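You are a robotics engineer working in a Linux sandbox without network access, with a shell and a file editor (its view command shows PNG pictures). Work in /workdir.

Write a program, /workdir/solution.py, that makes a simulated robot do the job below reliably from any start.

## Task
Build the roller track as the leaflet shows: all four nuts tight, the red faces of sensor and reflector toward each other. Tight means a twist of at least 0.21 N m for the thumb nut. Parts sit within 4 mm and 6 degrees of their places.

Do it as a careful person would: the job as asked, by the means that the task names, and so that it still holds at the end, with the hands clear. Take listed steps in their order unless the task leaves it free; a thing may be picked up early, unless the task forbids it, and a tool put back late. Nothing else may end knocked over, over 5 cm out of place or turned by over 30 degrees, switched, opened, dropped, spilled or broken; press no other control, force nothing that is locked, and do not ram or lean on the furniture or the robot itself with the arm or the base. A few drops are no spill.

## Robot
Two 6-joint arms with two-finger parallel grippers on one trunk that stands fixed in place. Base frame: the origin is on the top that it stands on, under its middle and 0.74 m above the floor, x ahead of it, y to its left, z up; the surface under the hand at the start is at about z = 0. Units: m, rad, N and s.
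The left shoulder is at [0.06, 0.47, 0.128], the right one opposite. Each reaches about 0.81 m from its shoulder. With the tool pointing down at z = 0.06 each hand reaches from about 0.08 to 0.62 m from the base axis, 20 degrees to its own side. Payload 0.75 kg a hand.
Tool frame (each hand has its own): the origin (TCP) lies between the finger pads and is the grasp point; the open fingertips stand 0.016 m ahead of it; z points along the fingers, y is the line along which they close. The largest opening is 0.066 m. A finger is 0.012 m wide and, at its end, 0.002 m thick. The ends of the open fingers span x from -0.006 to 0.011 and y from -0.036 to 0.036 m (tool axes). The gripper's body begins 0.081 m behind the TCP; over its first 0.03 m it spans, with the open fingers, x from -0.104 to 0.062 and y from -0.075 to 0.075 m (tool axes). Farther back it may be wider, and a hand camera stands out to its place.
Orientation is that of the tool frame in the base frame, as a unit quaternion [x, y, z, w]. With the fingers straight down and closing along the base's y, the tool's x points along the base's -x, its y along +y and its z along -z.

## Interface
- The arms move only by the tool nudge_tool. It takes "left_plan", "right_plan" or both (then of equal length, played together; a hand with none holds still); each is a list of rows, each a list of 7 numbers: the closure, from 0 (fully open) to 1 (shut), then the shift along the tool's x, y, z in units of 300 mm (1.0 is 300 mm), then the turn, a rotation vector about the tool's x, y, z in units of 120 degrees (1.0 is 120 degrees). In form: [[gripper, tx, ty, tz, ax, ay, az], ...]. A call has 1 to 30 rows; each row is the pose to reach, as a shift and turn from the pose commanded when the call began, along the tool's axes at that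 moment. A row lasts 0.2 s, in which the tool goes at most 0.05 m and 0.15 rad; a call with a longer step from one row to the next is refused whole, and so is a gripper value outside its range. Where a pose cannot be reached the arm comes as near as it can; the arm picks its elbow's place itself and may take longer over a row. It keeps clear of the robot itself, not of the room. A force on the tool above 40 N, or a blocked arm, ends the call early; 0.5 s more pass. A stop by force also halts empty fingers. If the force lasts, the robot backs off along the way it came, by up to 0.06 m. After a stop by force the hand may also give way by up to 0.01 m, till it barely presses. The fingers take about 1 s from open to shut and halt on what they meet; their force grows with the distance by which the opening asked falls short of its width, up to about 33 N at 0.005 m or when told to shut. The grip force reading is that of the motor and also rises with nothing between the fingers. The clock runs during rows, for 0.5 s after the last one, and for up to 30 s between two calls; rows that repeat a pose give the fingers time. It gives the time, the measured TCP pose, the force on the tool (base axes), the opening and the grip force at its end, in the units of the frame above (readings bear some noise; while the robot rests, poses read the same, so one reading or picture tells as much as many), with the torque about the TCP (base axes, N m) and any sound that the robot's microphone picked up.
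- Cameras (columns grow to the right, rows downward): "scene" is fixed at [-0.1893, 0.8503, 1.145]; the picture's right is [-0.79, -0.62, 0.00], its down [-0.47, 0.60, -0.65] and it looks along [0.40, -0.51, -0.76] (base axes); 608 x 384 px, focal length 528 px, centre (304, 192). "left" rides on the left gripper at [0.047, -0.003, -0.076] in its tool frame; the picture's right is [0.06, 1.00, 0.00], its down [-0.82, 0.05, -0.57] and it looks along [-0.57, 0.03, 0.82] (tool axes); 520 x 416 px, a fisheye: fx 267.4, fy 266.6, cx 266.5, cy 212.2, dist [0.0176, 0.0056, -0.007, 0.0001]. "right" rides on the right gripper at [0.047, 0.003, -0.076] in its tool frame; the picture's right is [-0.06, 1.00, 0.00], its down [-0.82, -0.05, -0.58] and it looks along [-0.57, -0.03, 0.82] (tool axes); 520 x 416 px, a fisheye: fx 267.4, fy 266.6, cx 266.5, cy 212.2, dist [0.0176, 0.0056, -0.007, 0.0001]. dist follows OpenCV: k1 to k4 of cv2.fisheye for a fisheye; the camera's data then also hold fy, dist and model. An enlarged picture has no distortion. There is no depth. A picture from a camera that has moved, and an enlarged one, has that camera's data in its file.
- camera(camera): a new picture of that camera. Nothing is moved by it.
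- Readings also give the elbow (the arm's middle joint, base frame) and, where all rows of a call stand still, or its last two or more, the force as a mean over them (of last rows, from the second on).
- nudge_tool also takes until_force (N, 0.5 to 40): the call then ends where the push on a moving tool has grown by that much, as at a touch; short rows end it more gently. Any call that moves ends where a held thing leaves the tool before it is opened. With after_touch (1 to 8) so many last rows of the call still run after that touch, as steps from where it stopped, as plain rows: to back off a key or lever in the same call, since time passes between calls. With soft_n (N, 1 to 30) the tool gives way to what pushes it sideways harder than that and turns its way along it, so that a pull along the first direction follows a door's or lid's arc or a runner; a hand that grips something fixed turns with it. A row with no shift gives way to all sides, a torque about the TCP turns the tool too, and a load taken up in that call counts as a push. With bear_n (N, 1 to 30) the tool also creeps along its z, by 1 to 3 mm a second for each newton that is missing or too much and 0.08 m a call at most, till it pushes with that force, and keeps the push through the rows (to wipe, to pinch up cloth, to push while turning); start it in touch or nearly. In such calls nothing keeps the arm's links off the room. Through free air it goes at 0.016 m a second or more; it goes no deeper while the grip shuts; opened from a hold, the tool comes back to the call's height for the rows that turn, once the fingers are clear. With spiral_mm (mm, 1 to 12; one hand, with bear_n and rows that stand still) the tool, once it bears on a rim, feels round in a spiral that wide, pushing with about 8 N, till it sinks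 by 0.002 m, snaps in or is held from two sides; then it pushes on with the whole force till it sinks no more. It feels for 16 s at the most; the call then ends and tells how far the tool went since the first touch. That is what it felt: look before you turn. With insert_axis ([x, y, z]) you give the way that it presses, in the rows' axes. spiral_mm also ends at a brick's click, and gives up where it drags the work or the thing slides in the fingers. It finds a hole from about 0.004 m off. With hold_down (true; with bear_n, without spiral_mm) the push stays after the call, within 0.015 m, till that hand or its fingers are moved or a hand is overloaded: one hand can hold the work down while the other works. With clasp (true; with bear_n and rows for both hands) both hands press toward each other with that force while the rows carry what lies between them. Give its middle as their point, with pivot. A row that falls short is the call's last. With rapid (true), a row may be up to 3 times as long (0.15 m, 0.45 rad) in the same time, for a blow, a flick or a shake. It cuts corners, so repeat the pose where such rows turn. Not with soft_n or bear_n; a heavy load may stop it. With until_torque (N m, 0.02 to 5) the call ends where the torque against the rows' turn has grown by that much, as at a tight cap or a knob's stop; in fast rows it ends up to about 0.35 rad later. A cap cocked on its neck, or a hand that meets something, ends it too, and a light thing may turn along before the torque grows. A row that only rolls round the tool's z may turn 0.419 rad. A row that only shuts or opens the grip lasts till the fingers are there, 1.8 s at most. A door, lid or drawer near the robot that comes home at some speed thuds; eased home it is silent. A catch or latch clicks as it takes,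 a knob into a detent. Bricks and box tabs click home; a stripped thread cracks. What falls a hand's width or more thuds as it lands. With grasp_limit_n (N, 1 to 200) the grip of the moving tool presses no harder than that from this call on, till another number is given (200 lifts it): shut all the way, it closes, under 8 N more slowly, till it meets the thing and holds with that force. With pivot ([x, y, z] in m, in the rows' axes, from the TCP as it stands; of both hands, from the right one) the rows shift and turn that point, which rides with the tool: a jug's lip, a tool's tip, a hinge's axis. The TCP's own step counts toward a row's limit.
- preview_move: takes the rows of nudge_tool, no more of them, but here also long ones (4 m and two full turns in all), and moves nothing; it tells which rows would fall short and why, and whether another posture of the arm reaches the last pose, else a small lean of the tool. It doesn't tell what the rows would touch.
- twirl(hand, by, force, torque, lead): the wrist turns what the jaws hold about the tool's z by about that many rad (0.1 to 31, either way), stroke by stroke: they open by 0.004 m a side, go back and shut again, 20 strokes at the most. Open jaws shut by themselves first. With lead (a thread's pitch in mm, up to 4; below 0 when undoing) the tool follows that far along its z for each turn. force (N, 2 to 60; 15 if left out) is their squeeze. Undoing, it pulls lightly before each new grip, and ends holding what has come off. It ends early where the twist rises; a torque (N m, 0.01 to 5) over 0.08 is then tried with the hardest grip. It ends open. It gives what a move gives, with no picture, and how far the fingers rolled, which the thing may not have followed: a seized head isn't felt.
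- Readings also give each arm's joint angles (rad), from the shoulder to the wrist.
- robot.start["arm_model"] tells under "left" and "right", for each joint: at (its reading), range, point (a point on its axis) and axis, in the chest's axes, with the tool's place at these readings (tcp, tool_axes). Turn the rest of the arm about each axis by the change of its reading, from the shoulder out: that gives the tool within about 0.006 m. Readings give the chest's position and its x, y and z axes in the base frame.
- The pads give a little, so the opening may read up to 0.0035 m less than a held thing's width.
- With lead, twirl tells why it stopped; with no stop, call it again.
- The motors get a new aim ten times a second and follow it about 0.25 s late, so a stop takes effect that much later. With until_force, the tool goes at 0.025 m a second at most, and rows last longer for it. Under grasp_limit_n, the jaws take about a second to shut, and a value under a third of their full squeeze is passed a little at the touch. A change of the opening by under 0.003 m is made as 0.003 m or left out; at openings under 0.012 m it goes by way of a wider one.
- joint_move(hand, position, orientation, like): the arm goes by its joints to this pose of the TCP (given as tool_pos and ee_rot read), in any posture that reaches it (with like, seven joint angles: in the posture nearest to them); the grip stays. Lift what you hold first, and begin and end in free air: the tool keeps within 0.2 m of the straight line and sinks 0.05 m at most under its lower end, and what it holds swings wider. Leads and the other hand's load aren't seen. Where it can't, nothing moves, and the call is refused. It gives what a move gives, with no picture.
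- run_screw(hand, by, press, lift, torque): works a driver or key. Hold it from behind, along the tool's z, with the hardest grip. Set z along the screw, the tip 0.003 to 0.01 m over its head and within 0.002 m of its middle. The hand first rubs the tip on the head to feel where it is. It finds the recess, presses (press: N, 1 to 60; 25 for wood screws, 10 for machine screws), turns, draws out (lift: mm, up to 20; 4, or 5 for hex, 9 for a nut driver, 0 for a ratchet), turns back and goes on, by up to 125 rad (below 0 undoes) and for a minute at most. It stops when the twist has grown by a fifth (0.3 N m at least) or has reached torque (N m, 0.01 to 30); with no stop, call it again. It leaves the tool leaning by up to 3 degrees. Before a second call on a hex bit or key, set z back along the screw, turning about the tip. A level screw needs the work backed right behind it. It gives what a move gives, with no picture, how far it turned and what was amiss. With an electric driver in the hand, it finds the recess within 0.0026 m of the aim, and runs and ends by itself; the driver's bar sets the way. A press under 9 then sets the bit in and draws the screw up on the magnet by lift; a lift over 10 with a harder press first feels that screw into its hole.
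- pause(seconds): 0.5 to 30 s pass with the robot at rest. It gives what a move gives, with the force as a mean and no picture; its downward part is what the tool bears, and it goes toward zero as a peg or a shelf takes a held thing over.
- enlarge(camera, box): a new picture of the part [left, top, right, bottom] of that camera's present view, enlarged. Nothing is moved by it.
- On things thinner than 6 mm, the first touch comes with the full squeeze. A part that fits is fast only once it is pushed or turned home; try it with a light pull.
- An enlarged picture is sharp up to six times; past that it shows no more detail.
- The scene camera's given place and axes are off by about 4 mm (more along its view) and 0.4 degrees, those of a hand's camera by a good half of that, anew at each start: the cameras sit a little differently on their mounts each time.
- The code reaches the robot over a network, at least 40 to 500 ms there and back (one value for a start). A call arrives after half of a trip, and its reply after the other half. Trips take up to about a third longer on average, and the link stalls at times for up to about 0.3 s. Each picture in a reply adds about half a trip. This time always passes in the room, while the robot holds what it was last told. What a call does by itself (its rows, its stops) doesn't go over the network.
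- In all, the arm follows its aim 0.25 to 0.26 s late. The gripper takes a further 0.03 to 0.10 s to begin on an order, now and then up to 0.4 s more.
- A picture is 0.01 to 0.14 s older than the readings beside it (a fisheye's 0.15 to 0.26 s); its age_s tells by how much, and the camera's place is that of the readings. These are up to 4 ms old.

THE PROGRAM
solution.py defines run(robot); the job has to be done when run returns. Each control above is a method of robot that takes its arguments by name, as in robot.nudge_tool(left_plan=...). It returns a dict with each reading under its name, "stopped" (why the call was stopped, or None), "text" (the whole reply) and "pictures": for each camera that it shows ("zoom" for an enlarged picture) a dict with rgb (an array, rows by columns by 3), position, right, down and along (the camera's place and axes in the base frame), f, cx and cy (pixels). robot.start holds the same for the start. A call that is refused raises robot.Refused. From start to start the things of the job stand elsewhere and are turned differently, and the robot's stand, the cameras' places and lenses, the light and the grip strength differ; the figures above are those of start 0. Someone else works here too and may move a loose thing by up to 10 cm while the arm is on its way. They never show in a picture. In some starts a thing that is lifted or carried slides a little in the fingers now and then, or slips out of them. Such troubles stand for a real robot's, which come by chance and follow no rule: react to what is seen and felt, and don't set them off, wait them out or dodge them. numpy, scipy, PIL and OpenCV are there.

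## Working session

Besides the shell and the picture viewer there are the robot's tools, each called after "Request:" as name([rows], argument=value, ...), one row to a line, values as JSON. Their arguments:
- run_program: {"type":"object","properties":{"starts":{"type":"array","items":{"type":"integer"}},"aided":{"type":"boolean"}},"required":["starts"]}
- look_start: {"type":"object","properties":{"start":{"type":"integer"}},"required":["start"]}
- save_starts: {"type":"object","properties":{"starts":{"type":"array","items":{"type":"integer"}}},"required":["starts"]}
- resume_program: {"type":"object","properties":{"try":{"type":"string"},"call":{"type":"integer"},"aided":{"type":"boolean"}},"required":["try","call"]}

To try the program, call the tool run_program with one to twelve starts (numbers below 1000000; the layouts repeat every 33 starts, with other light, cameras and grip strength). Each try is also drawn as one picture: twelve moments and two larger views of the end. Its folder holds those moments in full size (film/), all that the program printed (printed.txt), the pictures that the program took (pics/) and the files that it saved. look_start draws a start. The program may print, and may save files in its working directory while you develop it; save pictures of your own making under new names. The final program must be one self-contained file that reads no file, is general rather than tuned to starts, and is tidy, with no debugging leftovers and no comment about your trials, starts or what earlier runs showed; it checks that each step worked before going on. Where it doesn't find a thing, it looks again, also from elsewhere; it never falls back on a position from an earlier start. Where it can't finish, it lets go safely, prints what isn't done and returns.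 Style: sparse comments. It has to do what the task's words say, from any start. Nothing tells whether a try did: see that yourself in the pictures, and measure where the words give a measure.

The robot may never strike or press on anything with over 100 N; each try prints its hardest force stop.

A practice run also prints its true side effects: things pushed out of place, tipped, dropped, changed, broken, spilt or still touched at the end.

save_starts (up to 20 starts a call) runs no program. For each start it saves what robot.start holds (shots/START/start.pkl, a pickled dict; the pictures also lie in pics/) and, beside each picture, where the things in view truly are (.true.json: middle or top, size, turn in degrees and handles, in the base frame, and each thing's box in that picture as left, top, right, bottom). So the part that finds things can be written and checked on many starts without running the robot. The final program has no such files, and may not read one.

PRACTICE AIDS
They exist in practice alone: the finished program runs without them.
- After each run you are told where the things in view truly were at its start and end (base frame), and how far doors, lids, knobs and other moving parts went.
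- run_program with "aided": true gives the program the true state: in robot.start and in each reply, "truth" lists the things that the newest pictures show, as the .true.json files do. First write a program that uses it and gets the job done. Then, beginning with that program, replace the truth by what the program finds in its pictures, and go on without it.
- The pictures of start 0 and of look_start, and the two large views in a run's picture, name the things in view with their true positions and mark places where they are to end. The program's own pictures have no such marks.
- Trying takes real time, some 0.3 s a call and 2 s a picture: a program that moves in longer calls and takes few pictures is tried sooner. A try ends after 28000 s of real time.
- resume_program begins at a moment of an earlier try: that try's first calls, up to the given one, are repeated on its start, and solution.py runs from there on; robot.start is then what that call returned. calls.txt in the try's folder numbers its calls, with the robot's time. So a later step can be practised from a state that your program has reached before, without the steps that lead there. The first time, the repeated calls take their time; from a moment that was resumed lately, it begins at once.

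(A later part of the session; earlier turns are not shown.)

```bash
cd /workdir && cat src/a_base.py src/b_vision.py
```

```text
"""Builds the roller track: the arms calibrate themselves on the base plate, find the parts and fit them in order."""
import functools
import itertools

import cv2
import numpy as np
from scipy.optimize import nnls
from scipy.spatial.transform import Rotation

PI = np.pi
UP = np.array([0.0, 0.0, 1.0])


class Failed(Exception):
    """A step that could not be done."""


# ---------------------------------------------------------------- geometry

def pose(p=(0, 0, 0), R=None):
    T = np.eye(4)
    T[:3, 3] = p
    if R is not None:
        T[:3, :3] = R
    return T


def shift(x=0.0, y=0.0, z=0.0):
    return pose((x, y, z))


def rot_x(a):
    c, s = np.cos(a), np.sin(a)
    return np.array([[1, 0, 0, 0], [0, c, -s, 0], [0, s, c, 0], [0, 0, 0, 1.0]])


def rot_y(a):
    c, s = np.cos(a), np.sin(a)
    return np.array([[c, 0, s, 0], [0, 1, 0, 0], [-s, 0, c, 0], [0, 0, 0, 1.0]])


def rot_z(a):
    c, s = np.cos(a), np.sin(a)
    return np.array([[c, -s, 0, 0], [s, c, 0, 0], [0, 0, 1, 0], [0, 0, 0, 1.0]])


def planar(x, y, z, yaw):
    return shift(x, y, z) @ rot_z(yaw)


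def inv(T):
    R = T[:3, :3].T
    return pose(-R @ T[:3, 3], R)


def apply(T, P):
    return np.asarray(P) @ T[:3, :3].T + T[:3, 3]


def exp6(v):
    return pose(v[:3], cv2.Rodrigues(np.array(v[3:6], float))[0])


def log6(T):
    return np.r_[T[:3, 3], Rotation.from_matrix(T[:3, :3]).as_rotvec()]


def blend(A, B, t):
    return A @ exp6(log6(inv(A) @ B) * t)


def yaw_of(T):
    return np.arctan2(T[1, 0], T[0, 0])


def wrap(a, period=2 * PI):
    return (a + period / 2) % period - period / 2


def norm(v):
    return np.linalg.norm(v, axis=-1)


def unit(v):
    return v / (norm(v)[..., None] + 1e-12)


def lattice(low, high, step):
    return np.array(list(itertools.product(*[np.linspace(a, b, int((b - a) / step) + 2) for a, b in zip(low, high)])))


# -------------------------------------------------------------- kinematics

UPPER, CRANK, FORE, HAND, MAX_OPENING = 0.3, 0.05955, 0.3, 0.1998, 0.066
Q_LOW = np.array([-3.0, -1.7, 0.76, -2.0, 0.15, -2.95])
Q_HIGH = np.array([3.0, 1.2, 2.95, 2.0, 2.14, 2.95])


def shoulder(side):
    return np.array([0.06, 0.47 * side, 0.128])


def forward(side, q):
    T = pose(shoulder(side)) @ rot_z(-side * q[0]) @ rot_y(q[1]) @ shift(CRANK, 0, UPPER) @ rot_y(q[2])
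    return T @ shift(z=FORE) @ rot_z(-side * q[3]) @ rot_y(q[4]) @ rot_z(-side * q[5]) @ shift(z=HAND)


def inverse(side, T):
    w = T[:3, 3] - T[:3, 2] * HAND - shoulder(side)
    heading, r = np.arctan2(w[1], w[0]), np.hypot(w[0], w[1])
    upper, crank = np.hypot(UPPER, CRANK), np.arctan2(CRANK, UPPER)
    c = (w @ w - upper ** 2 - FORE ** 2) / (2 * upper * FORE)
    if abs(c) > 1:
        return None
    bend = np.arccos(c)
    q1 = np.arctan2(r, w[2]) - np.arctan2(FORE * np.sin(bend), upper + FORE * c) - crank
    M = (rot_z(heading) @ rot_y(q1 + bend + crank)).T @ pose(R=T[:3, :3])
    return np.array([-side * heading, q1, bend + crank, -side * np.arctan2(M[1, 2], M[0, 2]),
                     np.arccos(np.clip(M[2, 2], -1, 1)), -side * np.arctan2(M[2, 1], -M[2, 0])])


def jacobian(f, x, step=1e-5):
    y = f(x)
    return np.array([(f(x + step * e) - y) / step for e in np.eye(len(x))]).T


def friction(q):
    """Middle and half width of the band in which a joint's command may lie while the joint rests."""
    lever = CRANK * np.cos(q[1]) + UPPER * np.sin(q[1]) + FORE * np.sin(q[1] + q[2]) + 0.06 * np.sin(q[1] + q[2] + q[4])
    return (np.array([0, 0.002 - 0.04 * lever, -0.009, 0, 0, 0]),
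            np.array([0.003, 0.001 + 0.027 * lever, 0.007, 0.0025, 0.004, 0.003]))


class Arm:
    """One arm. Its poses are true poses: the readings corrected by the calibrated joint offsets."""

    def __init__(self, robot, name):
        self.robot, self.name = robot, name
        self.side = 1 if name == "left" else -1
        self.offsets = np.zeros(6)
        self.mount = np.zeros(6)
        self.closure = 0.0
        self.held = None
        self.bench = None
        self.sense = self.aim = None
        self.read(robot.start)
        self.relax()

    def read(self, reply):
        self.read_pose = pose(reply[self.name + "_tool_pos"], Rotation.from_quat(reply[self.name + "_ee_rot"]).as_matrix())
        q = np.delete(reply[self.name + "_joint angles"], 2)
        error = lambda x: log6(inv(self.read_pose) @ forward(self.side, x)) * [1, 1, 1, 0.15, 0.15, 0.15]
        J = jacobian(error, q)
        self.q = q - np.linalg.solve(J.T @ J + 0.03 * np.eye(6), J.T @ error(q))
        self.opening = reply[self.name + "_opening"]
        self.force = np.array(reply[self.name + "_contact_force"])  # DEV
        self.twist = -self.read_pose[:3, 2] @ reply[self.name + "_moment"]

    @property
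    def tool(self):
        return forward(self.side, self.q + self.offsets)

    def solve(self, T, margin=0.0):
        q = inverse(self.side, T)
        if q is None:
            return None
        q = q - self.offsets
        return q if np.all(q > Q_LOW + margin) and np.all(q < Q_HIGH - margin) else None

    def send(self, commands, opening=None, **options):
        """Plays joint commands as rows; steps too long for a row are divided."""
        if opening is not None:
            self.closure = float(np.clip(1 - opening / MAX_OPENING, 0, 1))
        rows, last = [], self.command
        for q in commands:
            q = np.clip(q, Q_LOW - 0.05, Q_HIGH + 0.04)
            step = log6(inv(forward(self.side, last)) @ forward(self.side, q))
            n = int(max(norm(step[:3]) / 0.046, norm(step[3:]) / 0.138)) + 1
            rows += [last + (q - last) * (i + 1) / n for i in range(n)]
            last = q
        for k in range(0, len(rows), 30):
            start = inv(forward(self.side, self.command))
            plan = [[self.closure, *(log6(start @ forward(self.side, q)) / ([0.3] * 3 + [2 * PI / 3] * 3)).tolist()] for q in rows[k:k + 30]]
            try:
                reply = self.robot.nudge_tool(**{self.name + "_plan": plan}, **options)
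            except self.robot.Refused as refusal:
                raise Failed("a move was refused: %s" % refusal)
            self.command = rows[k:k + 30][-1]
            self.read(reply)
            if reply["stopped"]:
                self.relax()
                return reply["stopped"]
        return None

    def follow(self, path, opening=None, free=True, rest=1, **options):
        """Runs through joint targets, leading each joint by its friction. With free, nothing is expected to be touched."""
        middle, band = friction(self.q)
        lead = np.clip((self.command - self.q - middle) / band, -1, 1)
        commands, last, before = [], self.q, self.q
        for q in path:
            turned = np.abs(q - last) > 0.0007
            lead = np.where(turned, np.sign(q - last), lead)
            last = np.where(turned, q, last)
            middle, band = friction(q)
            commands.append(last + middle + lead * band)
        commands += commands[-1:] * rest
        stopped = self.send(commands, opening, **options)
        if free and not stopped:
            middle, band = friction(self.q)
            moved = np.abs(self.q - before) > 0.002
            slack = np.clip((self.command - self.q - middle) / band, -1, 1)
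            self.command = self.q + middle + band * np.where(moved, lead, slack)
        return stopped

    def line(self, T, step=0.03, start=None):
        """Joint targets along the straight way to T, easing in and out."""
        start = self.tool if start is None else start
        way = log6(inv(start) @ T)
        n = int(max(norm(way[:3]) / step, norm(way[3:]) / 0.09) * 1.3) + 1
        path = [inverse(self.side, blend(start, T, ease((i + 1) / n))) for i in range(n)]
        if any(q is None for q in path):
            raise Failed("a pose is out of the %s arm's reach" % self.name)
        return [q - self.offsets for q in path]

    def sweep(self, q0, q1):
        """Joint targets from q0 to q1, evenly in the joints."""
        poses = [forward(self.side, q0 + (q1 - q0) * t) for t in np.linspace(0, 1, 5)]
        steps = np.array([log6(inv(a) @ b) for a, b in zip(poses, poses[1:])])
        n = int(4 * max(norm(steps[:, :3]).max() / 0.04, norm(steps[:, 3:]).max() / 0.125) * 1.25) + 1
        return [q0 + (q1 - q0) * ease((i + 1) / n) for i in range(n)]

    def arc(self, T, grip, a, b):
        """Joint targets that turn a thing held at T clockwise about its upright axis, from the angle a to b."""
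        n = int(abs(b - a) / 0.13 * 1.25) + 1
        return [inverse(self.side, T @ rot_z(-a - (b - a) * ease((i + 1) / n)) @ grip) - self.offsets for i in range(n)]

    def approach(self, T, point, lever):
        """Comes down to T with each joint turning one way only, so that its friction stays the same."""
        goal = self.line(T)[-1]
        rise = self.line(shift(z=0.01) @ T)[-1] - goal
        self.sense = np.where(rise > 0, -1, 1)
        back = -self.sense * np.maximum(np.abs(rise), 0.008)
        stopped = self.follow([goal + k * back for k in (1.8, 1.8, 1.5, 1.2, 1.0)])
        self.aim = self.q
        for k in (0.5, 0.2, 0.0):
            stopped = stopped or self.creep(forward(self.side, goal + k * back + self.offsets), point, lever)
        return stopped

    def creep(self, T, point, lever):
        """Goes on toward T as the approach did. Most of all, it keeps a point of the tool and the yaw in line."""
        goal = self.line(T)[-1]

        def error(q):
            tool = forward(self.side, q + self.offsets)
            turn = log6(tool @ inv(T))[3:]
            return np.r_[apply(tool, point) * [1, 1, 0.35], turn * [0.05, 0.05, lever], 0.02 * q]
        J = jacobian(error, goal)
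        change = self.sense * nnls(J * self.sense, J @ (goal - self.aim))[0]
        n = int(norm(T[:3, 3] - self.tool[:3, 3]) / 0.004) + 2
        stopped = self.send([self.command + change * min(1, (i + 1) / n) for i in range(n + 1)])
        self.aim = 0.4 * (self.aim + change) + 0.6 * self.q
        return stopped

    def grip(self, opening):
        self.send([self.command] * 2, opening)

    def relax(self):
        """Takes the command to lie amid the friction band, as after a control that moved the tool by itself."""
        self.command = self.q + friction(self.q)[0]


def ease(t):
    """Progress that speeds up in the first fifth of the time and slows down in the last."""
    if t < 0.2:
        return t * t / 0.32
    return 1 - (1 - t) ** 2 / 0.32 if t > 0.8 else (t - 0.1) / 0.8

# ------------------------------------------------------------------ vision

def ramp(v, low, high):
    return np.clip((v - low) / (high - low), 0, 1)


def bench_colour(pictures):
    """The colour of the green bench top in a camera; all other colours are judged against it."""
    c = np.concatenate([cv2.blur(p[:200, 60:-60].astype(np.float32), (5, 5))[::3, ::3].reshape(-1, 3) for p in pictures]) + 2
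    red, blue = np.log(c[:, 0] / c[:, 1]), np.log(c[:, 2] / c[:, 1])
    green = -(red + blue) / 2
    plain = (np.abs(red - blue) < 0.35) & (green < 0.42) & (c[:, 1] > 0.55 * np.percentile(c[:, 1], 85))
    pick = plain & (np.abs(green - np.percentile(green[plain], 75)) < 0.03)
    return np.median(c[pick], axis=0)


def tones(c):
    """Redness, blueness and lightness of colours that are given relative to the bench top."""
    c = np.log(c + 0.04)
    return c[..., 0] - c[..., 1], c[..., 2] - c[..., 1], c.mean(-1)


COLOURS = {
    "bench": lambda r, b, light: ramp(np.hypot(r, b), 0.075, 0.035) * ramp(light, -1.2, -0.8),
    "greenish": lambda r, b, light: ramp(np.hypot(r, b), 0.17, 0.07) * ramp(light, -1.0, -0.6),
    "plate": lambda r, b, light: ramp(np.hypot(r - 0.02, b - 0.135), 0.075, 0.04),
    "grey": lambda r, b, light: ramp(np.hypot(r - 0.105, b - 0.09), 0.09, 0.05),
    "white": lambda r, b, light: COLOURS["grey"](r, b, light) * ramp(light, -0.3, 0.0),
    "steel": lambda r, b, light: COLOURS["grey"](r, b, light) * ramp(light, -0.55, 0.1),
    "black": lambda r, b, light: COLOURS["grey"](r, b, light) * ramp(light, -0.15, -0.35),
    "yellow": lambda r, b, light: ramp(b, -0.2, -0.35) * ramp(r, 0.34, 0.27),
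    "orange": lambda r, b, light: ramp(r, 0.3, 0.42) * ramp(b, -0.06, -0.16),
    "red": lambda r, b, light: ramp(r, 0.3, 0.45) * ramp(b, -0.16, -0.06),
    "warm": lambda r, b, light: ramp(r, 0.15, 0.4),
    "blue": lambda r, b, light: ramp(b - r, 0.22, 0.38),
    "any": lambda r, b, light: np.ones_like(r)}


def colour(kind, c):
    """How well colours relative to the bench top fit a class, from 0 to 1."""
    return COLOURS[kind](*tones(c))


class View:
    """A picture of a hand camera. Its pose follows the arm's calibration."""

    def __init__(self, arm, picture):
        self.arm, self.q, self.opening = arm, arm.q, arm.opening
        self.rgb = picture["rgb"]
        self.image = cv2.GaussianBlur(self.rgb.astype(np.float32), (0, 0), 0.7)
        self.focal = np.array([picture["f"], picture.get("fy", picture["f"])])
        self.centre = np.array([picture["cx"], picture["cy"]]) - 0.5
        self.dist = picture.get("dist")
        axes = Rotation.from_matrix(np.array([picture[k] for k in ("right", "down", "along")]).T).as_matrix()
        self.on_tool = inv(forward(arm.side, arm.q)) @ pose(picture["position"], axes)
        self.update()

    def placed(self, offsets, mount):
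        return forward(self.arm.side, self.q + offsets) @ self.on_tool @ exp6(mount)

    def update(self):
        self.tool = forward(self.arm.side, self.q + self.arm.offsets)
        self.T = self.placed(self.arm.offsets, self.arm.mount)
        self.free = np.zeros(self.rgb.shape[:2], np.uint8)
        cv2.circle(self.free, tuple(int(c) for c in self.centre), int(self.focal[0]), 255, -1)
        for finger in fingers(self.opening):
            self.cover(apply(self.tool, finger))

    def project(self, P):
        Q = (P - self.T[:3, 3]) @ self.T[:3, :3]
        r = np.hypot(Q[..., 0], Q[..., 1]) + 1e-9
        t = np.minimum(np.arctan2(r, Q[..., 2]), 1.5)
        k, t2 = self.dist, t * t
        scale = t * (1 + t2 * (k[0] + t2 * (k[1] + t2 * (k[2] + t2 * k[3])))) / r
        return Q[..., :2] * scale[..., None] * self.focal + self.centre

    def cover(self, outline, margin=3):
        """Marks a closed outline in space as hiding what lies behind it."""
        dense = np.concatenate([np.linspace(a, b, 8) for a, b in zip(outline, np.roll(outline, -1, 0))])
        pixels = [np.round(self.project(dense)).astype(np.int32)]
        cv2.fillPoly(self.free, pixels, 0)
        cv2.polylines(self.free, pixels, True, 0, 2 * margin)

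    def lookup(self, image, uv):
        flat = uv.reshape(-1, 2).astype(np.float32)
        count = len(flat)
        grid = np.pad(flat, ((0, -count % 256 or 256 * (count == 0)), (0, 0))).reshape(-1, 256, 2)
        values = cv2.remap(image, grid, None, cv2.INTER_LINEAR)
        return values.reshape(-1, *image.shape[2:])[:count].reshape(*uv.shape[:-1], *image.shape[2:])

    def colours(self, uv):
        """Colours relative to the bench top. What is overexposed counts as white, whatever the camera's colour cast."""
        raw = self.lookup(self.image, uv)
        c, clipped = raw / self.arm.bench, ramp(raw.min(-1, keepdims=True), 235, 252)
        return c + clipped * (c.max(-1, keepdims=True) * np.float32([1, 0.9, 0.985]) - c)

    def sees(self, uv):
        return self.lookup(self.free, uv) > 250


def fingers(opening):
    """Outlines of the fingers in the tool frame, as the hand's camera sees them."""
    shape = np.array([[-0.001, 0, 0.016], [0.009, 0, 0.016], [0.009, 0.002, 0.016], [0.017, 0.022, -0.028], [0.027, 0.026, -0.04],
                      [0.027, 0.03, -0.06], [0.03, 0.06, -0.075], [-0.02, 0.03, -0.08], [-0.028, 0.007, -0.06], [-0.029, 0.0055, -0.043]])
    return [(shape + [0, opening / 2, 0]) * [1, s, 1] for s in (1, -1)]


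class Edges:
    """Points on the edges of a thing, with their directions and the colours to be seen inside and outside."""

    def __init__(self):
        self.parts = []

    def add(self, points, along, outward, inside, outside="any"):
        points = np.atleast_2d(points)
        self.parts.append((points, np.broadcast_to(along, points.shape), np.broadcast_to(outward, points.shape), inside, outside))

    def line(self, a, b, outward, inside, outside="any", step=0.004):
        a, b = np.asarray(a, float), np.asarray(b, float)
        n = max(1, int(norm(b - a) / step))
        self.add(a + (b - a) * ((np.arange(n) + 0.5) / n)[:, None], unit(b - a), outward, inside, outside)

    def polygon(self, corners, z, inside, outside="any", step=0.004):
        corners = np.c_[corners, np.full(len(corners), z)]
        for a, b in zip(corners, np.roll(corners, -1, 0)):
            self.line(a, b, np.cross(unit(b - a), UP), inside, outside, step)

    def box(self, eye, low, high, inside, outside="any", step=0.004, rounding=0.0003):
        """The silhouette of a box with rounded edges as seen from eye."""
        ends = np.array([np.add(low, rounding), np.subtract(high, rounding)])
        for i, j, k in ((0, 1, 2), (1, 2, 0), (2, 0, 1)):
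            for m, n in itertools.product((0, 1), repeat=2):
                if ((eye[j] - ends[m, j]) * (2 * m - 1) > 0) != ((eye[k] - ends[n, k]) * (2 * n - 1) > 0):
                    line = ends.copy()
                    line[:, j], line[:, k] = ends[m, j], ends[n, k]
                    outward = unit(np.cross(line[1] - line[0], eye - line[0]))
                    outward *= np.sign(outward[j] * (2 * m - 1) + outward[k] * (2 * n - 1))
                    self.line(*(line + rounding * outward), outward, inside, outside, step)

    def rod(self, eye, a, b, radius, inside, outside="any", step=0.004):
        """The two long silhouettes of a cylinder."""
        along = unit(b - a)
        toward = eye - a - along * ((eye - a) @ along)
        lean = min(radius / norm(toward), 1.0)
        for s in (1, -1):
            outward = unit(toward) * lean + s * np.cross(along, unit(toward)) * np.sqrt(1 - lean ** 2)
            self.line(a + radius * outward, b + radius * outward, outward, inside, outside, step)

    def hole(self, centre, radius, count=10):
        a = np.arange(count) * 2 * PI / count
        outward = np.c_[np.cos(a), np.sin(a), 0 * a]
        self.add(centre + radius * outward, np.cross(UP, outward), outward, "dark")

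    def arrays(self):
        points, along, outward = (np.concatenate([p[i] for p in self.parts]) for i in range(3))
        cues = np.concatenate([[p[3] + " " + p[4]] * len(p[0]) for p in self.parts])
        return points, along, outward, cues


def hidden(eye, points, boxes):
    """Which points lie behind one of the boxes (pose, low corner, high corner), seen from eye."""
    behind = np.zeros(len(points), bool)
    for T, low, high in boxes:
        back = inv(T)
        start = apply(back, eye)
        way = apply(back, points) - start
        way[np.abs(way) < 1e-9] = 1e-9
        a, b = (low - start) / way, (high - start) / way
        enter, leave = np.minimum(a, b).max(1), np.maximum(a, b).min(1)
        behind |= (enter < leave) & (enter > 0) & (enter < 0.995)
    return behind


def trace(view, edges, T, reach, boxes=()):
    """Searches across each visible model edge. Gives points, pixels found, normals and their quality."""
    points, along, outward, cues = edges(apply(inv(T), view.T[:3, 3])).arrays()
    uv = view.project(apply(T, points))
    keep = view.sees(uv)
    keep[keep] = ~hidden(view.T[:3, 3], apply(T, points[keep]), boxes)
    points, along, outward, cues, uv = points[keep], along[keep], outward[keep], cues[keep], uv[keep]
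    tangent = unit(view.project(apply(T, points + along * 1e-4)) - uv)
    normal = tangent[:, ::-1] * [1, -1]
    normal *= np.where(((view.project(apply(T, points + outward * 1e-4)) - uv) * normal).sum(1) < 0, -1, 1)[:, None]
    step, pad = 0.5, 5
    s = np.arange(-int(reach / step) - pad, int(reach / step) + pad + 1) * step
    line = uv[:, None] + s[:, None] * normal[:, None]
    c = sum(view.colours(line + k * tangent[:, None]) for k in (-1.2, 0, 1.2)) / 3
    change = norm(c[:, pad + 2:2 - pad] - c[:, pad - 2:-2 - pad])
    fits = np.zeros_like(change)
    for cue in np.unique(cues):
        inside, outside = cue.split()
        rows = cues == cue
        inner, outer = c[rows, :-2 * pad], c[rows, 2 * pad:]
        if inside == "light":
            fits[rows] = ramp(tones(inner)[2] - tones(outer)[2], 0.05, 0.25)
        elif inside == "dark":
            fits[rows] = ramp(tones(outer)[2] - tones(inner)[2], 0.05, 0.25)
        elif inside == "any":
            fits[rows] = ramp(norm(inner - outer) / norm(inner + outer + 0.1), 0.03, 0.1)
        else:
            fits[rows] = np.maximum(colour(inside, inner) - 0.8 * colour(inside, outer), 0)
        fits[rows] *= colour(outside, outer)
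    peak = np.zeros_like(change, bool)
    peak[:, 1:-1] = (change[:, 1:-1] >= change[:, :-2]) & (change[:, 1:-1] > change[:, 2:])
    s, line = s[pad:-pad], line[:, pad:-pad]
    quality = fits * peak * view.sees(line) * ramp(change, 0.02, 0.08)
    best = np.clip((quality * np.sqrt(change) * np.exp(-0.7 * (s / reach) ** 2)).argmax(1), 1, len(s) - 2)
    i = np.arange(len(best))
    a, b, d = change[i, best - 1], change[i, best], change[i, best + 1]
    found = s[best] + step * np.clip((a - d) / (2 * np.minimum(a - 2 * b + d, -1e-6)), -1, 1)
    return points, uv + found[:, None] * normal, normal, quality[i, best]


class Fit:
    """The pose that brings a model's edges onto those in the views, starting from a guess with covariance."""

    def __init__(self, views, edges, guess, covariance, reaches=(7, 4, 2.5), boxes=(), start=None):
        prior = np.linalg.inv(covariance)
        T = guess if start is None else start
        for reach in reaches:
            found = [(view, *trace(view, edges, T, reach, boxes)) for view in views]
            for _ in range(3):
                misses, rows, qualities = [], [], []
                for view, points, pixels, normal, quality in found:
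                    at = [(view.project(apply(T, points + d)) * normal).sum(1) for d in np.r_[[[0, 0, 0]], np.eye(3) * 1e-5]]
                    slope = (np.array(at[1:]) - at[0]).T / 1e-5
                    misses.append(at[0] - (pixels * normal).sum(1))
                    rows.append(np.c_[slope, np.cross(points, slope)])
                    qualities.append(quality)
                miss, J, quality = np.concatenate(misses), np.concatenate(rows), np.concatenate(qualities)
                weight = quality / (1 + (miss / (0.3 * reach)) ** 2) ** 2 / (0.6 + 0.25 * reach) ** 2
                self.information, self.pull = J.T @ (J * weight[:, None]), J.T @ (miss * weight)
                step = -np.linalg.solve(self.information + prior, self.pull + prior @ log6(inv(guess) @ T))
                self.pull = self.pull + self.information @ step
                T = T @ exp6(step)
        self.T = T
        self.seen = len(miss)
        self.points = np.concatenate([f[1] for f in found])
        self.agree = quality * ramp(np.abs(miss), 2.0, 1.0)
        self.support = self.agree.sum()
        self.score = self.support / max(self.seen, 1)
        self.covariance = np.linalg.inv(self.information + prior)
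        pixels = np.concatenate([f[0].project(apply(T, f[1])) + 1000 * i for i, f in enumerate(found)])
        crowd = ramp(norm(pixels[:, None] - pixels), 3.5, 0).sum(1)
        change = log6(inv(guess) @ T)
        self.merit = ((self.agree - 0.2) / crowd).sum() - 0.5 * change @ prior @ change


def wobble(view, T, distance=0.0003, angle=0.002):
    """The uncertainty of a view's own pose, expressed as a covariance of the pose T."""
    C = inv(T) @ view.T
    A = np.eye(6)
    A[:3, 3:] = np.cross(np.eye(3), C[:3, 3])
    return A @ spread(*[distance] * 3, *[angle] * 3) @ A.T


def spread(*sigmas):
    return np.diag(np.square(sigmas))


class Grid:
    """A raster over the bench; rows run along x and columns along y."""

    def __init__(self, low, high, cell):
        self.low, self.cell = np.array(low), cell
        x, y = np.meshgrid(np.arange(low[0], high[0], cell), np.arange(low[1], high[1], cell), indexing="ij")
        self.xy = np.stack([x, y], -1)

    def at(self, z):
        return np.concatenate([self.xy, np.full(self.xy.shape[:2] + (1,), z)], -1)

    def paint(self, view, z):
        """The view's colours on the level z, and how well it sees each cell."""
        points = self.at(z)
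        uv = view.project(points)
        ray = view.T[:3, 3] - points
        steep = ray[..., 2] / norm(ray)
        return view.colours(uv), (view.sees(uv) * ramp(steep, 0.4, 0.9) * (0.3 / norm(ray))).astype(np.float32)

    def share(self, views, z, kind):
        """How much of a colour class the views see on the level z, and how well they see each cell."""
        total, weights = 0.0, 0.0
        for view in views:
            c, weight = self.paint(view, z)
            total, weights = total + colour(kind, c) * weight, weights + weight
        return total / (weights + 1e-3), weights

    def stencil(self, rectangles, yaw):
        """A kernel that takes the weighted means over rectangles (x0, x1, y0, y1, weight) turned by yaw."""
        n = int(max(np.hypot(max(map(abs, r[:2])), max(map(abs, r[2:4]))) for r in rectangles) / self.cell) + 2
        i, j = np.mgrid[-n:n + 1, -n:n + 1] * self.cell
        x, y = i * np.cos(yaw) + j * np.sin(yaw), j * np.cos(yaw) - i * np.sin(yaw)
        kernel = np.zeros(x.shape)
        for x0, x1, y0, y1, weight in rectangles:
            area = np.clip(np.minimum(x - x0, x1 - x) / self.cell + 0.5, 0, 1) * np.clip(np.minimum(y - y0, y1 - y) / self.cell + 0.5, 0, 1)
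            kernel += weight * area / area.sum()
        return kernel.astype(np.float32)

    def match(self, image, rectangles, yaw):
        return cv2.filter2D(image.astype(np.float32), -1, self.stencil(rectangles, yaw), borderType=cv2.BORDER_CONSTANT)

    def peaks(self, scores, yaws, count, least, apart):
        """The best (score, x, y, yaw) in a stack of score maps, one for each yaw."""
        scores = np.array(scores)
        best, which = scores.max(0), scores.argmax(0)
        found = []
        while len(found) < count:
            at = np.unravel_index(best.argmax(), best.shape)
            if best[at] < least:
                break
            yaw = yaws[which[at]]
            found.append((float(best[at]), *self.xy[at], yaw))
            d = self.xy - self.xy[at]
            best[(np.abs(d @ [np.cos(yaw), np.sin(yaw)]) < apart[0]) & (np.abs(d @ [-np.sin(yaw), np.cos(yaw)]) < apart[1])] = -9
        return found
```

```bash
cd /workdir && cat src/c_calib.py src/d_parts.py src/e_find.py
```

```text
# ------------------------------------------- the base plate and calibration
# Plate frame: origin amid the four studs at bench level, x along the flow, y toward the sensor's side.

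PLATE_TOP, STUD_TOP = 0.012, 0.080
PLATE_LOW, PLATE_HIGH = np.array([-0.15, -0.105, 0.0]), np.array([0.225, 0.105, PLATE_TOP])
STUDS = [(x, y) for y in (0.088, -0.088) for x in (-0.125, 0.125)]
LETTERING = [np.array(outline) / 1000 for outline in (
    [(-64.2, 9.2), (-77.5, 9.2), (-77.5, -8.8), (-73.6, -8.8), (-73.6, -2.1), (-64.3, -2.1), (-64.3, 0.8), (-73.6, 0.8), (-73.6, 6.3), (-64.2, 6.3)],
    [(-61.3, 9.2), (-61.3, -8.8), (-47.8, -8.8), (-47.8, -5.8), (-57.5, -5.8), (-57.5, 9.2)],
    [(-36.6 + 9.3 * np.cos(a), 0.1 + 9.5 * np.sin(a)) for a in np.arange(14) * PI / 7],
    [(-36.6 + 5.4 * np.cos(a), 0.2 - 6.4 * np.sin(a)) for a in np.arange(10) * PI / 5],
    [(-26.2, 9.2), (-21.4, -8.8), (-17, -8.8), (-13.8, 4.6), (-10.6, -8.8), (-6, -8.8), (-1.3, 9.2), (-5.2, 9.2), (-8.2, -4.2), (-11.4, 9.2), (-15.8, 9.2), (-19.2, -4.6), (-22.2, 9.2)],
    [(80, 0), (47.8, 16), (47.8, 4), (7.8, 4), (7.8, -4), (47.8, -4), (47.8, -16)])]


def plate_edges(eye):
    edges = Edges()
    for outline in LETTERING:
        edges.polygon(outline, PLATE_TOP, "light", step=0.005)
    corners = np.array([(-0.1497, -0.1047), (0.2247, -0.1047), (0.2247, 0.1047), (-0.1497, 0.1047)])
    for a, b in zip(corners, np.roll(corners, -1, 0)):
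        outward = np.cross(np.r_[unit(b - a), 0], UP)
        z = 0.0006 if (eye[:2] - a) @ outward[:2] > 0 else PLATE_TOP - 0.0005
        edges.line([*a, z], [*b, z], outward, "dark", "greenish", step=0.005)
    return edges


def plate_candidates(view):
    """Rough poses of the plate in a view whose own pose is still uncertain."""
    grid = Grid((0.08, -0.62), (0.62, 0.42), 0.004)
    c, weight = grid.paint(view, PLATE_TOP)
    seen = weight > 0
    plate, bench, white = (colour(kind, c) * seen for kind in ("plate", "bench", "white"))
    body = [(-0.14, 0.215, -0.095, 0.095, 1.0), (-0.14, 0.215, 0.11, 0.14, -0.2), (-0.14, 0.215, -0.14, -0.11, -0.2),
            (-0.185, -0.155, -0.1, 0.1, -0.2), (0.23, 0.26, -0.1, 0.1, -0.1)]
    mark = [(-0.078, 0.075, -0.009, 0.009, 0.5), (-0.078, 0.075, 0.018, 0.03, -0.25), (-0.078, 0.075, -0.03, -0.018, -0.25)]
    yaws = -PI / 2 + np.radians(np.arange(-15, 16, 3))
    scores = [grid.match(plate - bench, body, a) + grid.match(white, mark, a) for a in yaws]
    return [planar(x, y, 0, yaw) for _, x, y, yaw in grid.peaks(scores, yaws, 3, 0.1, (0.02, 0.02))]


class Calibration:
    """Estimates the plate's pose and both arms' joint offsets and camera mounts from views of the plate."""

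    ARM_SIGMA = [0.015, 0.008, 0.008, 0.05, 0.05, 0.05, 0.002, 0.002, 0.0025, 0.003, 0.003, 0.003]

    def __init__(self, arms):
        self.arms = arms
        self.records = []
        self.centre = np.r_[0.34, 0.0, -PI / 2, np.zeros(24)]
        self.sigma = np.r_[0.3, 0.5, 0.3, self.ARM_SIGMA, self.ARM_SIGMA]
        self.x = self.centre.copy()
        self.covariance = spread(*self.sigma)

    @property
    def plate(self):
        return planar(self.x[0], self.x[1], 0, self.x[2])

    def expected(self, view, x):
        """The plate's pose in the view's camera frame."""
        own = x[3:].reshape(2, 12)[self.arms.index(view.arm)]
        return inv(view.placed(own[:6], own[6:])) @ planar(x[0], x[1], 0, x[2])

    def slopes(self, view):
        back = inv(self.expected(view, self.x))
        return jacobian(lambda x: log6(back @ self.expected(view, x)), self.x)

    def measure(self, view, boxes=()):
        """Fits the plate in a view, searching as widely as the calibration is still uncertain."""
        view.update()
        J = self.slopes(view)
        covariance = J @ self.covariance @ J.T + wobble(view, self.plate)
        if np.trace(covariance[:2, :2]) < 0.004 ** 2:
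            fit = Fit([view], plate_edges, self.plate, covariance, (6, 3.5, 2), boxes)
            return fit if fit.support > 40 and fit.score > 0.4 else None
        loose = covariance + spread(0.01, 0.01, 0.002, 0.01, 0.01, 0.03)
        fits = [Fit([view], plate_edges, T, loose, (16, 12, 9, 6, 4, 3), boxes) for T in plate_candidates(view) + [self.plate]]
        fit = Fit([view], plate_edges, max(fits, key=lambda f: f.support).T, loose, (4, 2.5, 2), boxes)
        lettering = fit.agree[np.all(np.abs(fit.points[:, :2]) < [0.1, 0.03], axis=1)].sum()
        return fit if lettering > 35 and fit.score > 0.45 else None

    def add(self, view, boxes=()):
        fit = self.measure(view, boxes)
        if fit:
            spoil = np.linalg.inv(2 * np.eye(6) + fit.information @ wobble(view, fit.T, 0.0002, 0.0007))
            self.records.append([view, inv(fit.T) @ view.T, spoil @ fit.information, spoil @ fit.pull, None])
            self.solve()
        return fit

    def solve(self):
        for _ in range(3):
            H = np.diag(self.sigma ** -2.0)
            g = H @ (self.x - self.centre)
            for record in self.records:
                if record[4] is None or len(self.records) <= 8:
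                    record[4] = self.slopes(record[0])
                view, back, information, pull, J = record
                miss = log6(back @ self.expected(view, self.x))
                trust = 1 / max(1.0, miss @ information @ miss / 15) if len(self.records) > 5 else 1.0
                H += trust * J.T @ information @ J
                g += trust * J.T @ (information @ miss + pull)
            step = np.linalg.solve(H, g)
            self.x = self.x - step
            if np.abs(step).max() < 0.001:
                break
        self.covariance = np.linalg.inv(H)
        for arm, own in zip(self.arms, self.x[3:].reshape(2, 12)):
            arm.offsets, arm.mount = own[:6], own[6:]


# ---------------------------------------------------------------- the parts
# A part's frame lies in the middle of its underside, x along its length; a red face looks along +y.

SIZES = {"rail": (0.28, 0.018, 0.04), "strip": (0.28, 0.018, 0.016), "roller": (0.188, 0.028, 0.028),
         "brake roller": (0.188, 0.028, 0.028), "nut": (0.032, 0.032, 0.018), "end stop": (0.1, 0.02, 0.062),
         "sensor": (0.034, 0.022, 0.075), "reflector": (0.034, 0.022, 0.075)}
SLOTS = np.arange(-2, 3) * 0.048
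ROLLER_RADIUS, ROLLER_BODY, ROLLER_CAP = 0.014, 0.0765, 0.003
TIP = np.array([0.004, 0.0, 0.016])


class Part:
    def __init__(self, kind, T):
        self.kind, self.T = kind, T
        self.size = np.array(SIZES[kind])
        self.low, self.high = self.size * [-0.5, -0.5, 0], self.size * [0.5, 0.5, 1]
        self.round = "roller" in kind
        self.fitted = self.refound = False
        self.faced = kind not in ("sensor", "reflector")
        self.belief = 1.0
        self.points = np.concatenate([lattice(low, high, 0.014) for _, low, high in self.boxes()])

    @property
    def middle(self):
        return apply(self.T, self.size * [0, 0, 0.5])

    def boxes(self, T=None):
        T = self.T if T is None else T
        if self.round:
            return [(T, np.array([-ROLLER_BODY, -0.014, 0]), np.array([ROLLER_BODY, 0.014, 0.024])),
                    (T, np.array([-0.094, -0.004, 0.01]), np.array([0.094, 0.004, 0.018]))]
        return [(T, self.low, self.high)]

    def overlaps(self, other):
        return distances(apply(self.T, self.points), other.boxes()).min() < -0.004 or norm(self.middle - other.middle) < 0.015

    def edges(self, eye):
        edges = Edges()
        if self.round:
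            roller_edges(edges, eye, "orange" if self.kind == "brake roller" else "dark")
        elif self.kind == "nut":
            nut_edges(edges, eye)
        elif self.kind == "rail":
            rail_edges(edges, eye)
        elif self.kind == "strip":
            edges.box(eye, self.low, self.high, "yellow")
            for x in (-0.125, 0.125):
                edges.hole(np.array([x, 0, self.size[2]]), 0.005)
        else:
            paint = {"end stop": "red", "sensor": "blue", "reflector": "any"}[self.kind]
            edges.box(eye, self.low + [0.0003, 0.0003, 0], self.high - 0.0003, paint, step=0.003, rounding=0.0018)
            corners = np.array([(-1, -1, 1), (1, -1, 1), (1, 1, 1), (-1, 1, 1)]) * (self.high - 0.0008)
            for a, b in zip(corners, np.roll(corners, -1, 0)):
                outward = np.cross(unit(b - a), UP)
                if unit(eye - a) @ outward > 0.1:
                    edges.line(a, b, outward - UP, "light", step=0.004)
        return edges


def roller_edges(edges, eye, paint):
    centre, x = np.array([0, 0, ROLLER_RADIUS]), np.array([1.0, 0, 0])
    body = ROLLER_BODY - ROLLER_CAP
    edges.rod(eye, centre - body * x, centre + body * x, ROLLER_RADIUS, "any" if paint == "dark" and norm(eye) < 0.2 else paint,
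              step=0.012 if paint == "dark" and norm(eye) > 0.2 else 0.005)
    facing = np.arctan2(eye[2] - centre[2], eye[1]) + np.linspace(-0.6, 0.6, 9)
    outward = np.c_[0 * facing, np.cos(facing), np.sin(facing)]
    for s in (1, -1):
        edges.add(centre + ROLLER_RADIUS * outward + s * body * x, np.cross(x, outward), s * x, "light" if paint == "dark" else paint)
        hidden_length = max(0.0, 0.011 * (ROLLER_BODY - s * eye[0]) / norm(eye[1:] - centre[1:]))
        if hidden_length < 0.011:
            shine = centre + 0.003 * outward[4]
            edges.rod(eye, shine + s * (ROLLER_BODY + hidden_length + 0.002) * x, shine + s * 0.0925 * x, 0.0016, "light", step=0.0025)
            edges.add(centre + s * 0.0937 * x + 0.0034 * outward[3:6], np.cross(x, outward[3:6]), s * x, "light")


def nut_edges(edges, eye):
    a = np.arange(48) * PI / 24
    outline = (0.0146 + 0.0014 * np.cos(6 * a))[:, None] * np.c_[np.cos(a), np.sin(a), 0 * a]
    along = unit(np.roll(outline, -1, 0) - np.roll(outline, 1, 0))
    outward = np.cross(along, UP)
    sight = unit(eye - outline)
    near, radial = (sight * outward).sum(1) > 0, (sight * unit(outline)).sum(1) > 0
    outline[:, 2] = np.where(near, 0.0005, 0.0168)
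    clear = near == radial
    edges.add(outline[clear], along[clear], outward[clear], "dark")
    edges.hole(np.array([0, 0, 0.018]), 0.004, 12)


def rail_edges(edges, eye):
    cuts = np.r_[-0.1398, np.add.outer(SLOTS, [-0.0067, 0.0067]).ravel(), 0.1398].reshape(-1, 2)
    for a, b in cuts:
        step = 0.002 if norm(eye - [(a + b) / 2, 0, 0.04]) < 0.09 else 0.004
        edges.polygon([(a, -0.0088), (b, -0.0088), (b, 0.0088), (a, 0.0088)], 0.04, "any", step=step)
    for x in SLOTS[norm(np.c_[SLOTS, 0 * SLOTS, 0 * SLOTS + 0.04] - eye) < 0.16]:
        slope = (eye[0] - x) / (eye[2] - 0.04)
        for s in (1, -1):
            if s * slope < 0.5:
                edges.line((x + 0.0045 * s, -0.008, 0.038), (x + 0.0045 * s, 0.008, 0.038), (s, 0, 0), "any", step=0.003)
            if abs(slope) < 0.45 and abs(eye[1]) < 0.03:
                ends = np.clip(np.array([-0.004, 0.004]) - 0.012 * slope, -0.004, 0.004) + x
                edges.line((ends[0], 0.0088 * s, 0.026), (ends[1], 0.0088 * s, 0.026), (0, s, 0), "any", step=0.0012)
    if abs(eye[1]) > 0.015:
        s = np.sign(eye[1])
        edges.line((-0.14, 0.009 * s, 0), (0.14, 0.009 * s, 0), (0, s, -1), "any", step=0.008)
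    for x in (-0.125, 0.125):
        edges.hole(np.array([x, 0, 0.04]), 0.005)


# ------------------------------------------------------------ finding parts

# The patches by which a part is spotted from above: colour class, level, half length and half width.
LOOKS = {"strip": [("yellow", 0.016, 0.14, 0.009)], "rail": [("white", 0.04, 0.14, 0.009)],
         "brake roller": [("orange", 0.02, 0.073, 0.014)], "end stop": [("red", 0.062, 0.05, 0.01)],
         "sensor": [("blue", 0.075, 0.017, 0.011)], "reflector": [("white", 0.075, 0.017, 0.011), ("grey", 0.035, 0.017, 0.011)],
         "nut": [("black", 0.014, 0.013, 0.013)],
         "roller": [("steel", 0.037, 0.073, 0.007), ("steel", 0.027, 0.073, 0.007), ("grey", 0.02, 0.075, 0.012)]}
COUNTS = {"strip": 2, "rail": 2, "brake roller": 1, "end stop": 1, "sensor": 1, "reflector": 1, "nut": 4, "roller": 4}


def patch(length, width, gap=0.003, rim=0.006):
    a, b = length + gap, width + gap
    return [(-length, length, -0.8 * width, 0.8 * width, 1.0), (-length, length, b, b + rim, -0.3), (-length, length, -b - rim, -b, -0.3),
            (a, a + rim, -width, width, -0.25), (-a - rim, -a, -width, width, -0.25)]


def best_views(views, part, count):
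    """The views that show a part best: near, whole and from above."""
    points = apply(part.T, part.points)

    def merit(view):
        ray = view.T[:3, 3] - part.middle
        return view.sees(view.project(points)).mean() ** 2 * ramp(ray[2] / norm(ray), 0.2, 0.8) / (norm(ray) + 0.1)
    merits = [merit(view) for view in views]
    return [views[i] for i in np.argsort(merits)[::-1][:count] if merits[i] > 0.25 * max(merits) > 0]


def resting(part, distance, angle):
    """The covariance of a part that lies on something, its place known to about distance and angle."""
    if part.round:
        return spread(distance, distance, 0.0015, 1e-4, 0.02, angle)
    return spread(distance, distance, 0.0005, 0.002, 0.002, angle)


def face_red(part, views):
    """Turns the frame of a sensor or reflector so that its red face looks along +y. False if the views don't tell."""
    x, z = np.meshgrid(np.linspace(-0.01, 0.01, 4), np.linspace(0.02, 0.068, 9))
    evidence = 0.0
    for s in (1, -1):
        face = apply(part.T, np.c_[x.ravel(), np.full(x.size, 0.011 * s), z.ravel()])
        for view in views:
            uv = view.project(face)
            facing = unit(view.T[:3, 3] - part.middle) @ part.T[:3, 1] * s
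            weight = ramp(facing, 0.15, 0.5) * view.sees(uv).mean() ** 2 * ramp(norm(view.T[:3, 3] - part.middle), 0.7, 0.3)
            evidence += s * weight * (ramp(colour("red", view.colours(uv)).mean(), 0.0, 0.12) - 0.25)
    if evidence < 0:
        part.T = part.T @ rot_z(PI)
    return abs(evidence) > 0.15


def distinct(found, others, belief):
    """Those of the parts found that are believed in and overlap no better one, best first."""
    chosen = []
    for part in sorted(found, key=lambda p: -p.belief):
        if part.belief > belief and not any(part.overlaps(other) for other in chosen + others):
            chosen.append(part)
    return chosen


# ----------------------------------------------------------------- the cell

LEAFLET_WIDTH, LEAFLET_DEPTH, LEAFLET_LEAN = 0.42, 0.2, np.radians(20)
CRADLE, NOTCH = np.array([0.115, 0.095]), 0.0205


def distances(points, boxes):
    """The signed distance of each point from each box (pose, low corner, high corner)."""
    T, low, high = (np.array([box[i] for box in boxes]) for i in range(3))
    local = (points[None] - T[:, None, :3, 3]) @ T[:, :3, :3]
    d = np.maximum(low[:, None] - local, local - high[:, None])
    return norm(np.maximum(d, 0)) + np.minimum(d.max(-1), 0)


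def post(T, x, y, radius, top):
    return T @ shift(x, y), np.array([-radius, -radius, 0]), np.array([radius, radius, top])


class Cell:
    """What stands on and around the bench."""

    def __init__(self, plate):
        self.plate = plate
        self.grid = Grid((0.0, plate[1, 3] - 0.8), (0.85, plate[1, 3] + 0.8), 0.003)
        self.floor = np.zeros(self.grid.xy.shape[:2], np.float32)
        self.parts = []
        self.leaflet = self.cradle = None
        self.room = np.ones(self.floor.shape, np.float32)
        self.side, self.wall = plate[1, 3] - 0.62, plate[0, 3] + 0.35

    def find_furniture(self, views):
        grid, (x, y) = self.grid, self.grid.xy.transpose(2, 0, 1)
        self.floor = ramp(grid.share(views, 0.0, "bench")[0], 0.08, 0.35).astype(np.float32)
        flat = np.maximum(self.floor, self.footprint(self.furniture(), 0.004))
        half = LEAFLET_WIDTH / 2
        foot = [(0.003, 0.03, -half, half, -1.0), (0.03, 0.1, -half, half, -0.5), (-0.015, -0.003, -half, half, 0.6),
                (0.0, 0.06, half + 0.003, half + 0.03, 0.2), (0.0, 0.06, -half - 0.03, -half - 0.003, 0.2)]
        yaws = np.radians(np.arange(-12, 12.1, 1.5))
        behind = (np.abs(x - self.plate[0, 3] - 0.2) < 0.1) & (np.abs(y - self.plate[1, 3]) < 0.35)
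        for _, *place in grid.peaks([grid.match(flat, foot, a) * behind for a in yaws], yaws, 1, 0.4, (1, 1)):
            self.leaflet = planar(place[0], place[1], 0, place[2])
        a, b = CRADLE
        frame = [(-a, a, -b, b, -1.0), (-a, a, b, b + 0.015, 0.3), (-a, a, -b - 0.015, -b, 0.3), (a, a + 0.015, -b, b, 0.2), (-a - 0.015, -a, -b, b, 0.2)]
        black = grid.share(views, 0.006, "black")[0]
        yaws = -PI / 2 + np.radians(np.arange(-24, 24.1, 2))
        scores = [grid.match(self.floor, frame, t) * ramp(grid.match(black, frame[:1], t), -0.05, -0.25) for t in yaws]
        for _, *place in grid.peaks(scores, yaws, 1, 0.5, (1, 1)):
            self.cradle = planar(place[0], place[1], 0, place[2])
        self.side = y[0][(self.floor > 0.6).sum(0) > 25].min()
        self.wall = x[:, 0][(self.floor > 0.6).sum(1) > 25].max()

    def footprint(self, boxes, margin):
        """The cells within margin of the boxes, seen from above."""
        mask = np.zeros(self.floor.shape, np.uint8)
        for T, low, high in boxes:
            corners = apply(T, list(itertools.product(*zip(low - margin, high + margin))))
            cv2.fillConvexPoly(mask, cv2.convexHull(np.round((corners[:, :2] - self.grid.low) / self.grid.cell).astype(np.int32)[:, ::-1].copy()), 1)
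        return mask > 0

    def leaflet_boxes(self):
        if self.leaflet is None:
            return []
        half = LEAFLET_WIDTH / 2 + 0.005
        return [(self.leaflet @ rot_y(LEAFLET_LEAN), np.array([-0.003, -half, 0]), np.array([LEAFLET_DEPTH, half, 0.3])),
                (self.leaflet, np.array([-0.003, -half, 0]), np.array([LEAFLET_DEPTH, half, 0.004]))]

    def cradle_boxes(self, rib=0.027):
        if self.cradle is None:
            return []
        a, b = CRADLE
        ribs = [(self.cradle @ shift(y=s * (b - 0.006)), np.array([-a, -0.006, 0]), np.array([a, 0.006, rib])) for s in (1, -1)]
        return [(self.cradle, np.array([-a, -b, 0]), np.array([a, b, 0.006]))] + ribs

    def furniture(self):
        return [(self.plate, PLATE_LOW, PLATE_HIGH)] + self.leaflet_boxes() + self.cradle_boxes()

    def find_clutter(self):
        """Large things that are no part of the job, such as bins, and all that lies off the bench."""
        known = self.footprint(self.furniture() + [box for part in self.parts for box in part.boxes()], 0.014)
        self.floor = np.maximum(self.floor, known & ~self.footprint(self.leaflet_boxes(), 0.014))
        unknown = cv2.morphologyEx(np.uint8((self.floor < 0.5) & ~known), cv2.MORPH_CLOSE, np.ones((4, 4), np.uint8))
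        clutter = cv2.morphologyEx(unknown, cv2.MORPH_OPEN, np.ones((21, 21), np.uint8))
        outside, inside = (cv2.distanceTransform(mask, cv2.DIST_L2, 5) for mask in (1 - clutter, clutter))
        self.room = (outside - inside) * self.grid.cell

    def lay(self, part, T):
        """The pose in which a part lies at the place and yaw of T; a roller may lie across an edge."""
        T = planar(T[0, 3], T[1, 3], 0, yaw_of(T))
        s = np.linspace(-0.093, 0.093, 32)
        points = apply(T, np.c_[s * part.round, 0 * s, 0 * s + 0.001])
        supports = [(self.plate, PLATE_LOW, PLATE_HIGH)] + self.cradle_boxes(NOTCH)
        ground = ((distances(points, supports) < 0) * np.array([[high[2]] for _, _, high in supports])).max(0)
        if not part.round:
            return T @ shift(z=ground[0])
        need = ground + np.where(np.abs(s) < ROLLER_BODY, ROLLER_RADIUS, 0.0035)
        slopes = np.linspace(-0.25, 0.25, 101)
        heights = (need - np.outer(slopes, s)).max(1)
        best = np.argmin(heights + 1e-4 * np.abs(slopes))
        return T @ shift(z=heights[best]) @ rot_y(-np.arctan(slopes[best])) @ shift(z=-ROLLER_RADIUS)

    def detect(self, kind, views, count, mask, others, belief):
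        """Up to count parts of a kind within the mask: patches of the right colour whose edges fit the part's shape."""
        found, boxes = [], [box for part in others for box in part.boxes()]
        for paint, level, length, width in LOOKS[kind]:
            if len(distinct(found, others, 0.55)) >= count:
                break
            yaws = [0.0] if kind == "nut" else np.arange(0, PI, min(0.2, 0.007 / length))
            share = self.grid.share(views, level, paint)[0]
            scores = [self.grid.match(share, patch(length, width), yaw) * mask for yaw in yaws]
            for score, x, y, yaw in self.grid.peaks(scores, yaws, count + 7, 0.15, (1.2 * length, 0.018)):
                part = Part(kind, planar(x, y, 0, yaw))
                sure = distinct(found, others, 0.55)
                starts = [part.T]
                if part.round:
                    starts += [part.T @ shift(d) for d in (-0.014, -0.007, 0.007, 0.014)]
                elif length < 0.02:
                    starts += [part.T @ rot_z(a) for a in (-0.35, 0.35)]
                starts = [self.lay(part, T) for T in starts]
                part.T = starts[0]
                near = best_views(views, part, 4)
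                if near and len(sure) < count and not any(part.overlaps(other) for other in sure):
                    prior = resting(part, 0.004, min(0.2, 0.004 / length))
                    fit = max((Fit(near, part.edges, T, prior, (7, 4, 2.5), boxes) for T in starts), key=lambda f: f.score)
                    part.T, part.belief = fit.T, score ** 0.3 * fit.score ** 0.7
                    found.append(part)
        return distinct(found, others, belief)[:count]

    def open_ground(self, others):
        """Where a loose part may lie, from 0 to 1."""
        taken = self.footprint([box for part in others for box in part.boxes()], 0.003)
        flat = np.maximum(self.floor, self.footprint(self.furniture(), 0.0) | taken)
        return ~(taken | self.footprint(self.leaflet_boxes(), 0.0)) * ramp(cv2.blur(flat, (33, 33)), 0.1, 0.55)

    def missing(self, kind):
        return COUNTS[kind] - sum(part.kind == kind for part in self.parts)

    def find_parts(self, views, belief=0.36):
        """Adds those of the missing parts that the views show, and gives them."""
        known = len(self.parts)
        for kind in filter(self.missing, COUNTS):
            self.parts += self.detect(kind, views, self.missing(kind), self.open_ground(self.parts), self.parts, belief)
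        for part in self.parts[known:]:
            part.faced = part.faced or face_red(part, views)
        return self.parts[known:]


def in_fingers(part, held, view, last):
    """Fits a part that the tool took at the pose held. Gives the fit and whether the part has slid since."""
    tips = held @ shift(*TIP)
    A = np.zeros((6, 6))
    A[:3, :3] = A[3:, 3:] = tips[:3, :3]
    A[:3, 3:] = np.cross(np.eye(3), tips[:3, 3]) @ tips[:3, :3]
    A[3] *= not part.round
    guess = view.tool @ inv(held)
    firm, loose = (A @ spread(*s) @ A.T + spread(*[1e-5] * 6)
                   for s in ((0.0009, 0.0006, 0.0009, 0.012, 0.03, 0.012), (0.01, 0.0007, 0.015, 0.02, 0.2, 0.06)))
    rng = np.random.default_rng(0)

    def search(covariance, best, count, reaches):
        for _ in range(count):
            start = best.T @ exp6(rng.multivariate_normal(np.zeros(6), covariance[1]))
            best = max(best, Fit([view], part.edges, guess, covariance[0], reaches, start=start), key=lambda fit: fit.merit)
        return best
    steady = max((Fit([view], part.edges, guess, firm, reaches, start=T) for T in (guess, view.tool @ inv(last))
                  for reaches in ((10, 6, 4, 2.5), (4, 2.5))), key=lambda fit: fit.merit)
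    steady = search((firm, firm * 0.5), steady, 6, (4, 2.5))
    slid = Fit([view], part.edges, guess, loose, (14, 9, 6, 4, 2.5), start=view.tool @ inv(last))
    if max(steady.score, slid.score) < 0.6:
        slid = search((loose, loose * 0.5), slid, 40, (14, 9, 6, 4, 2.5))
    slid = search((loose, firm), slid, 6, (4, 2.5))
    return (slid, True) if slid.merit > steady.merit + 0.08 * steady.seen + 2 else (steady, False)
```

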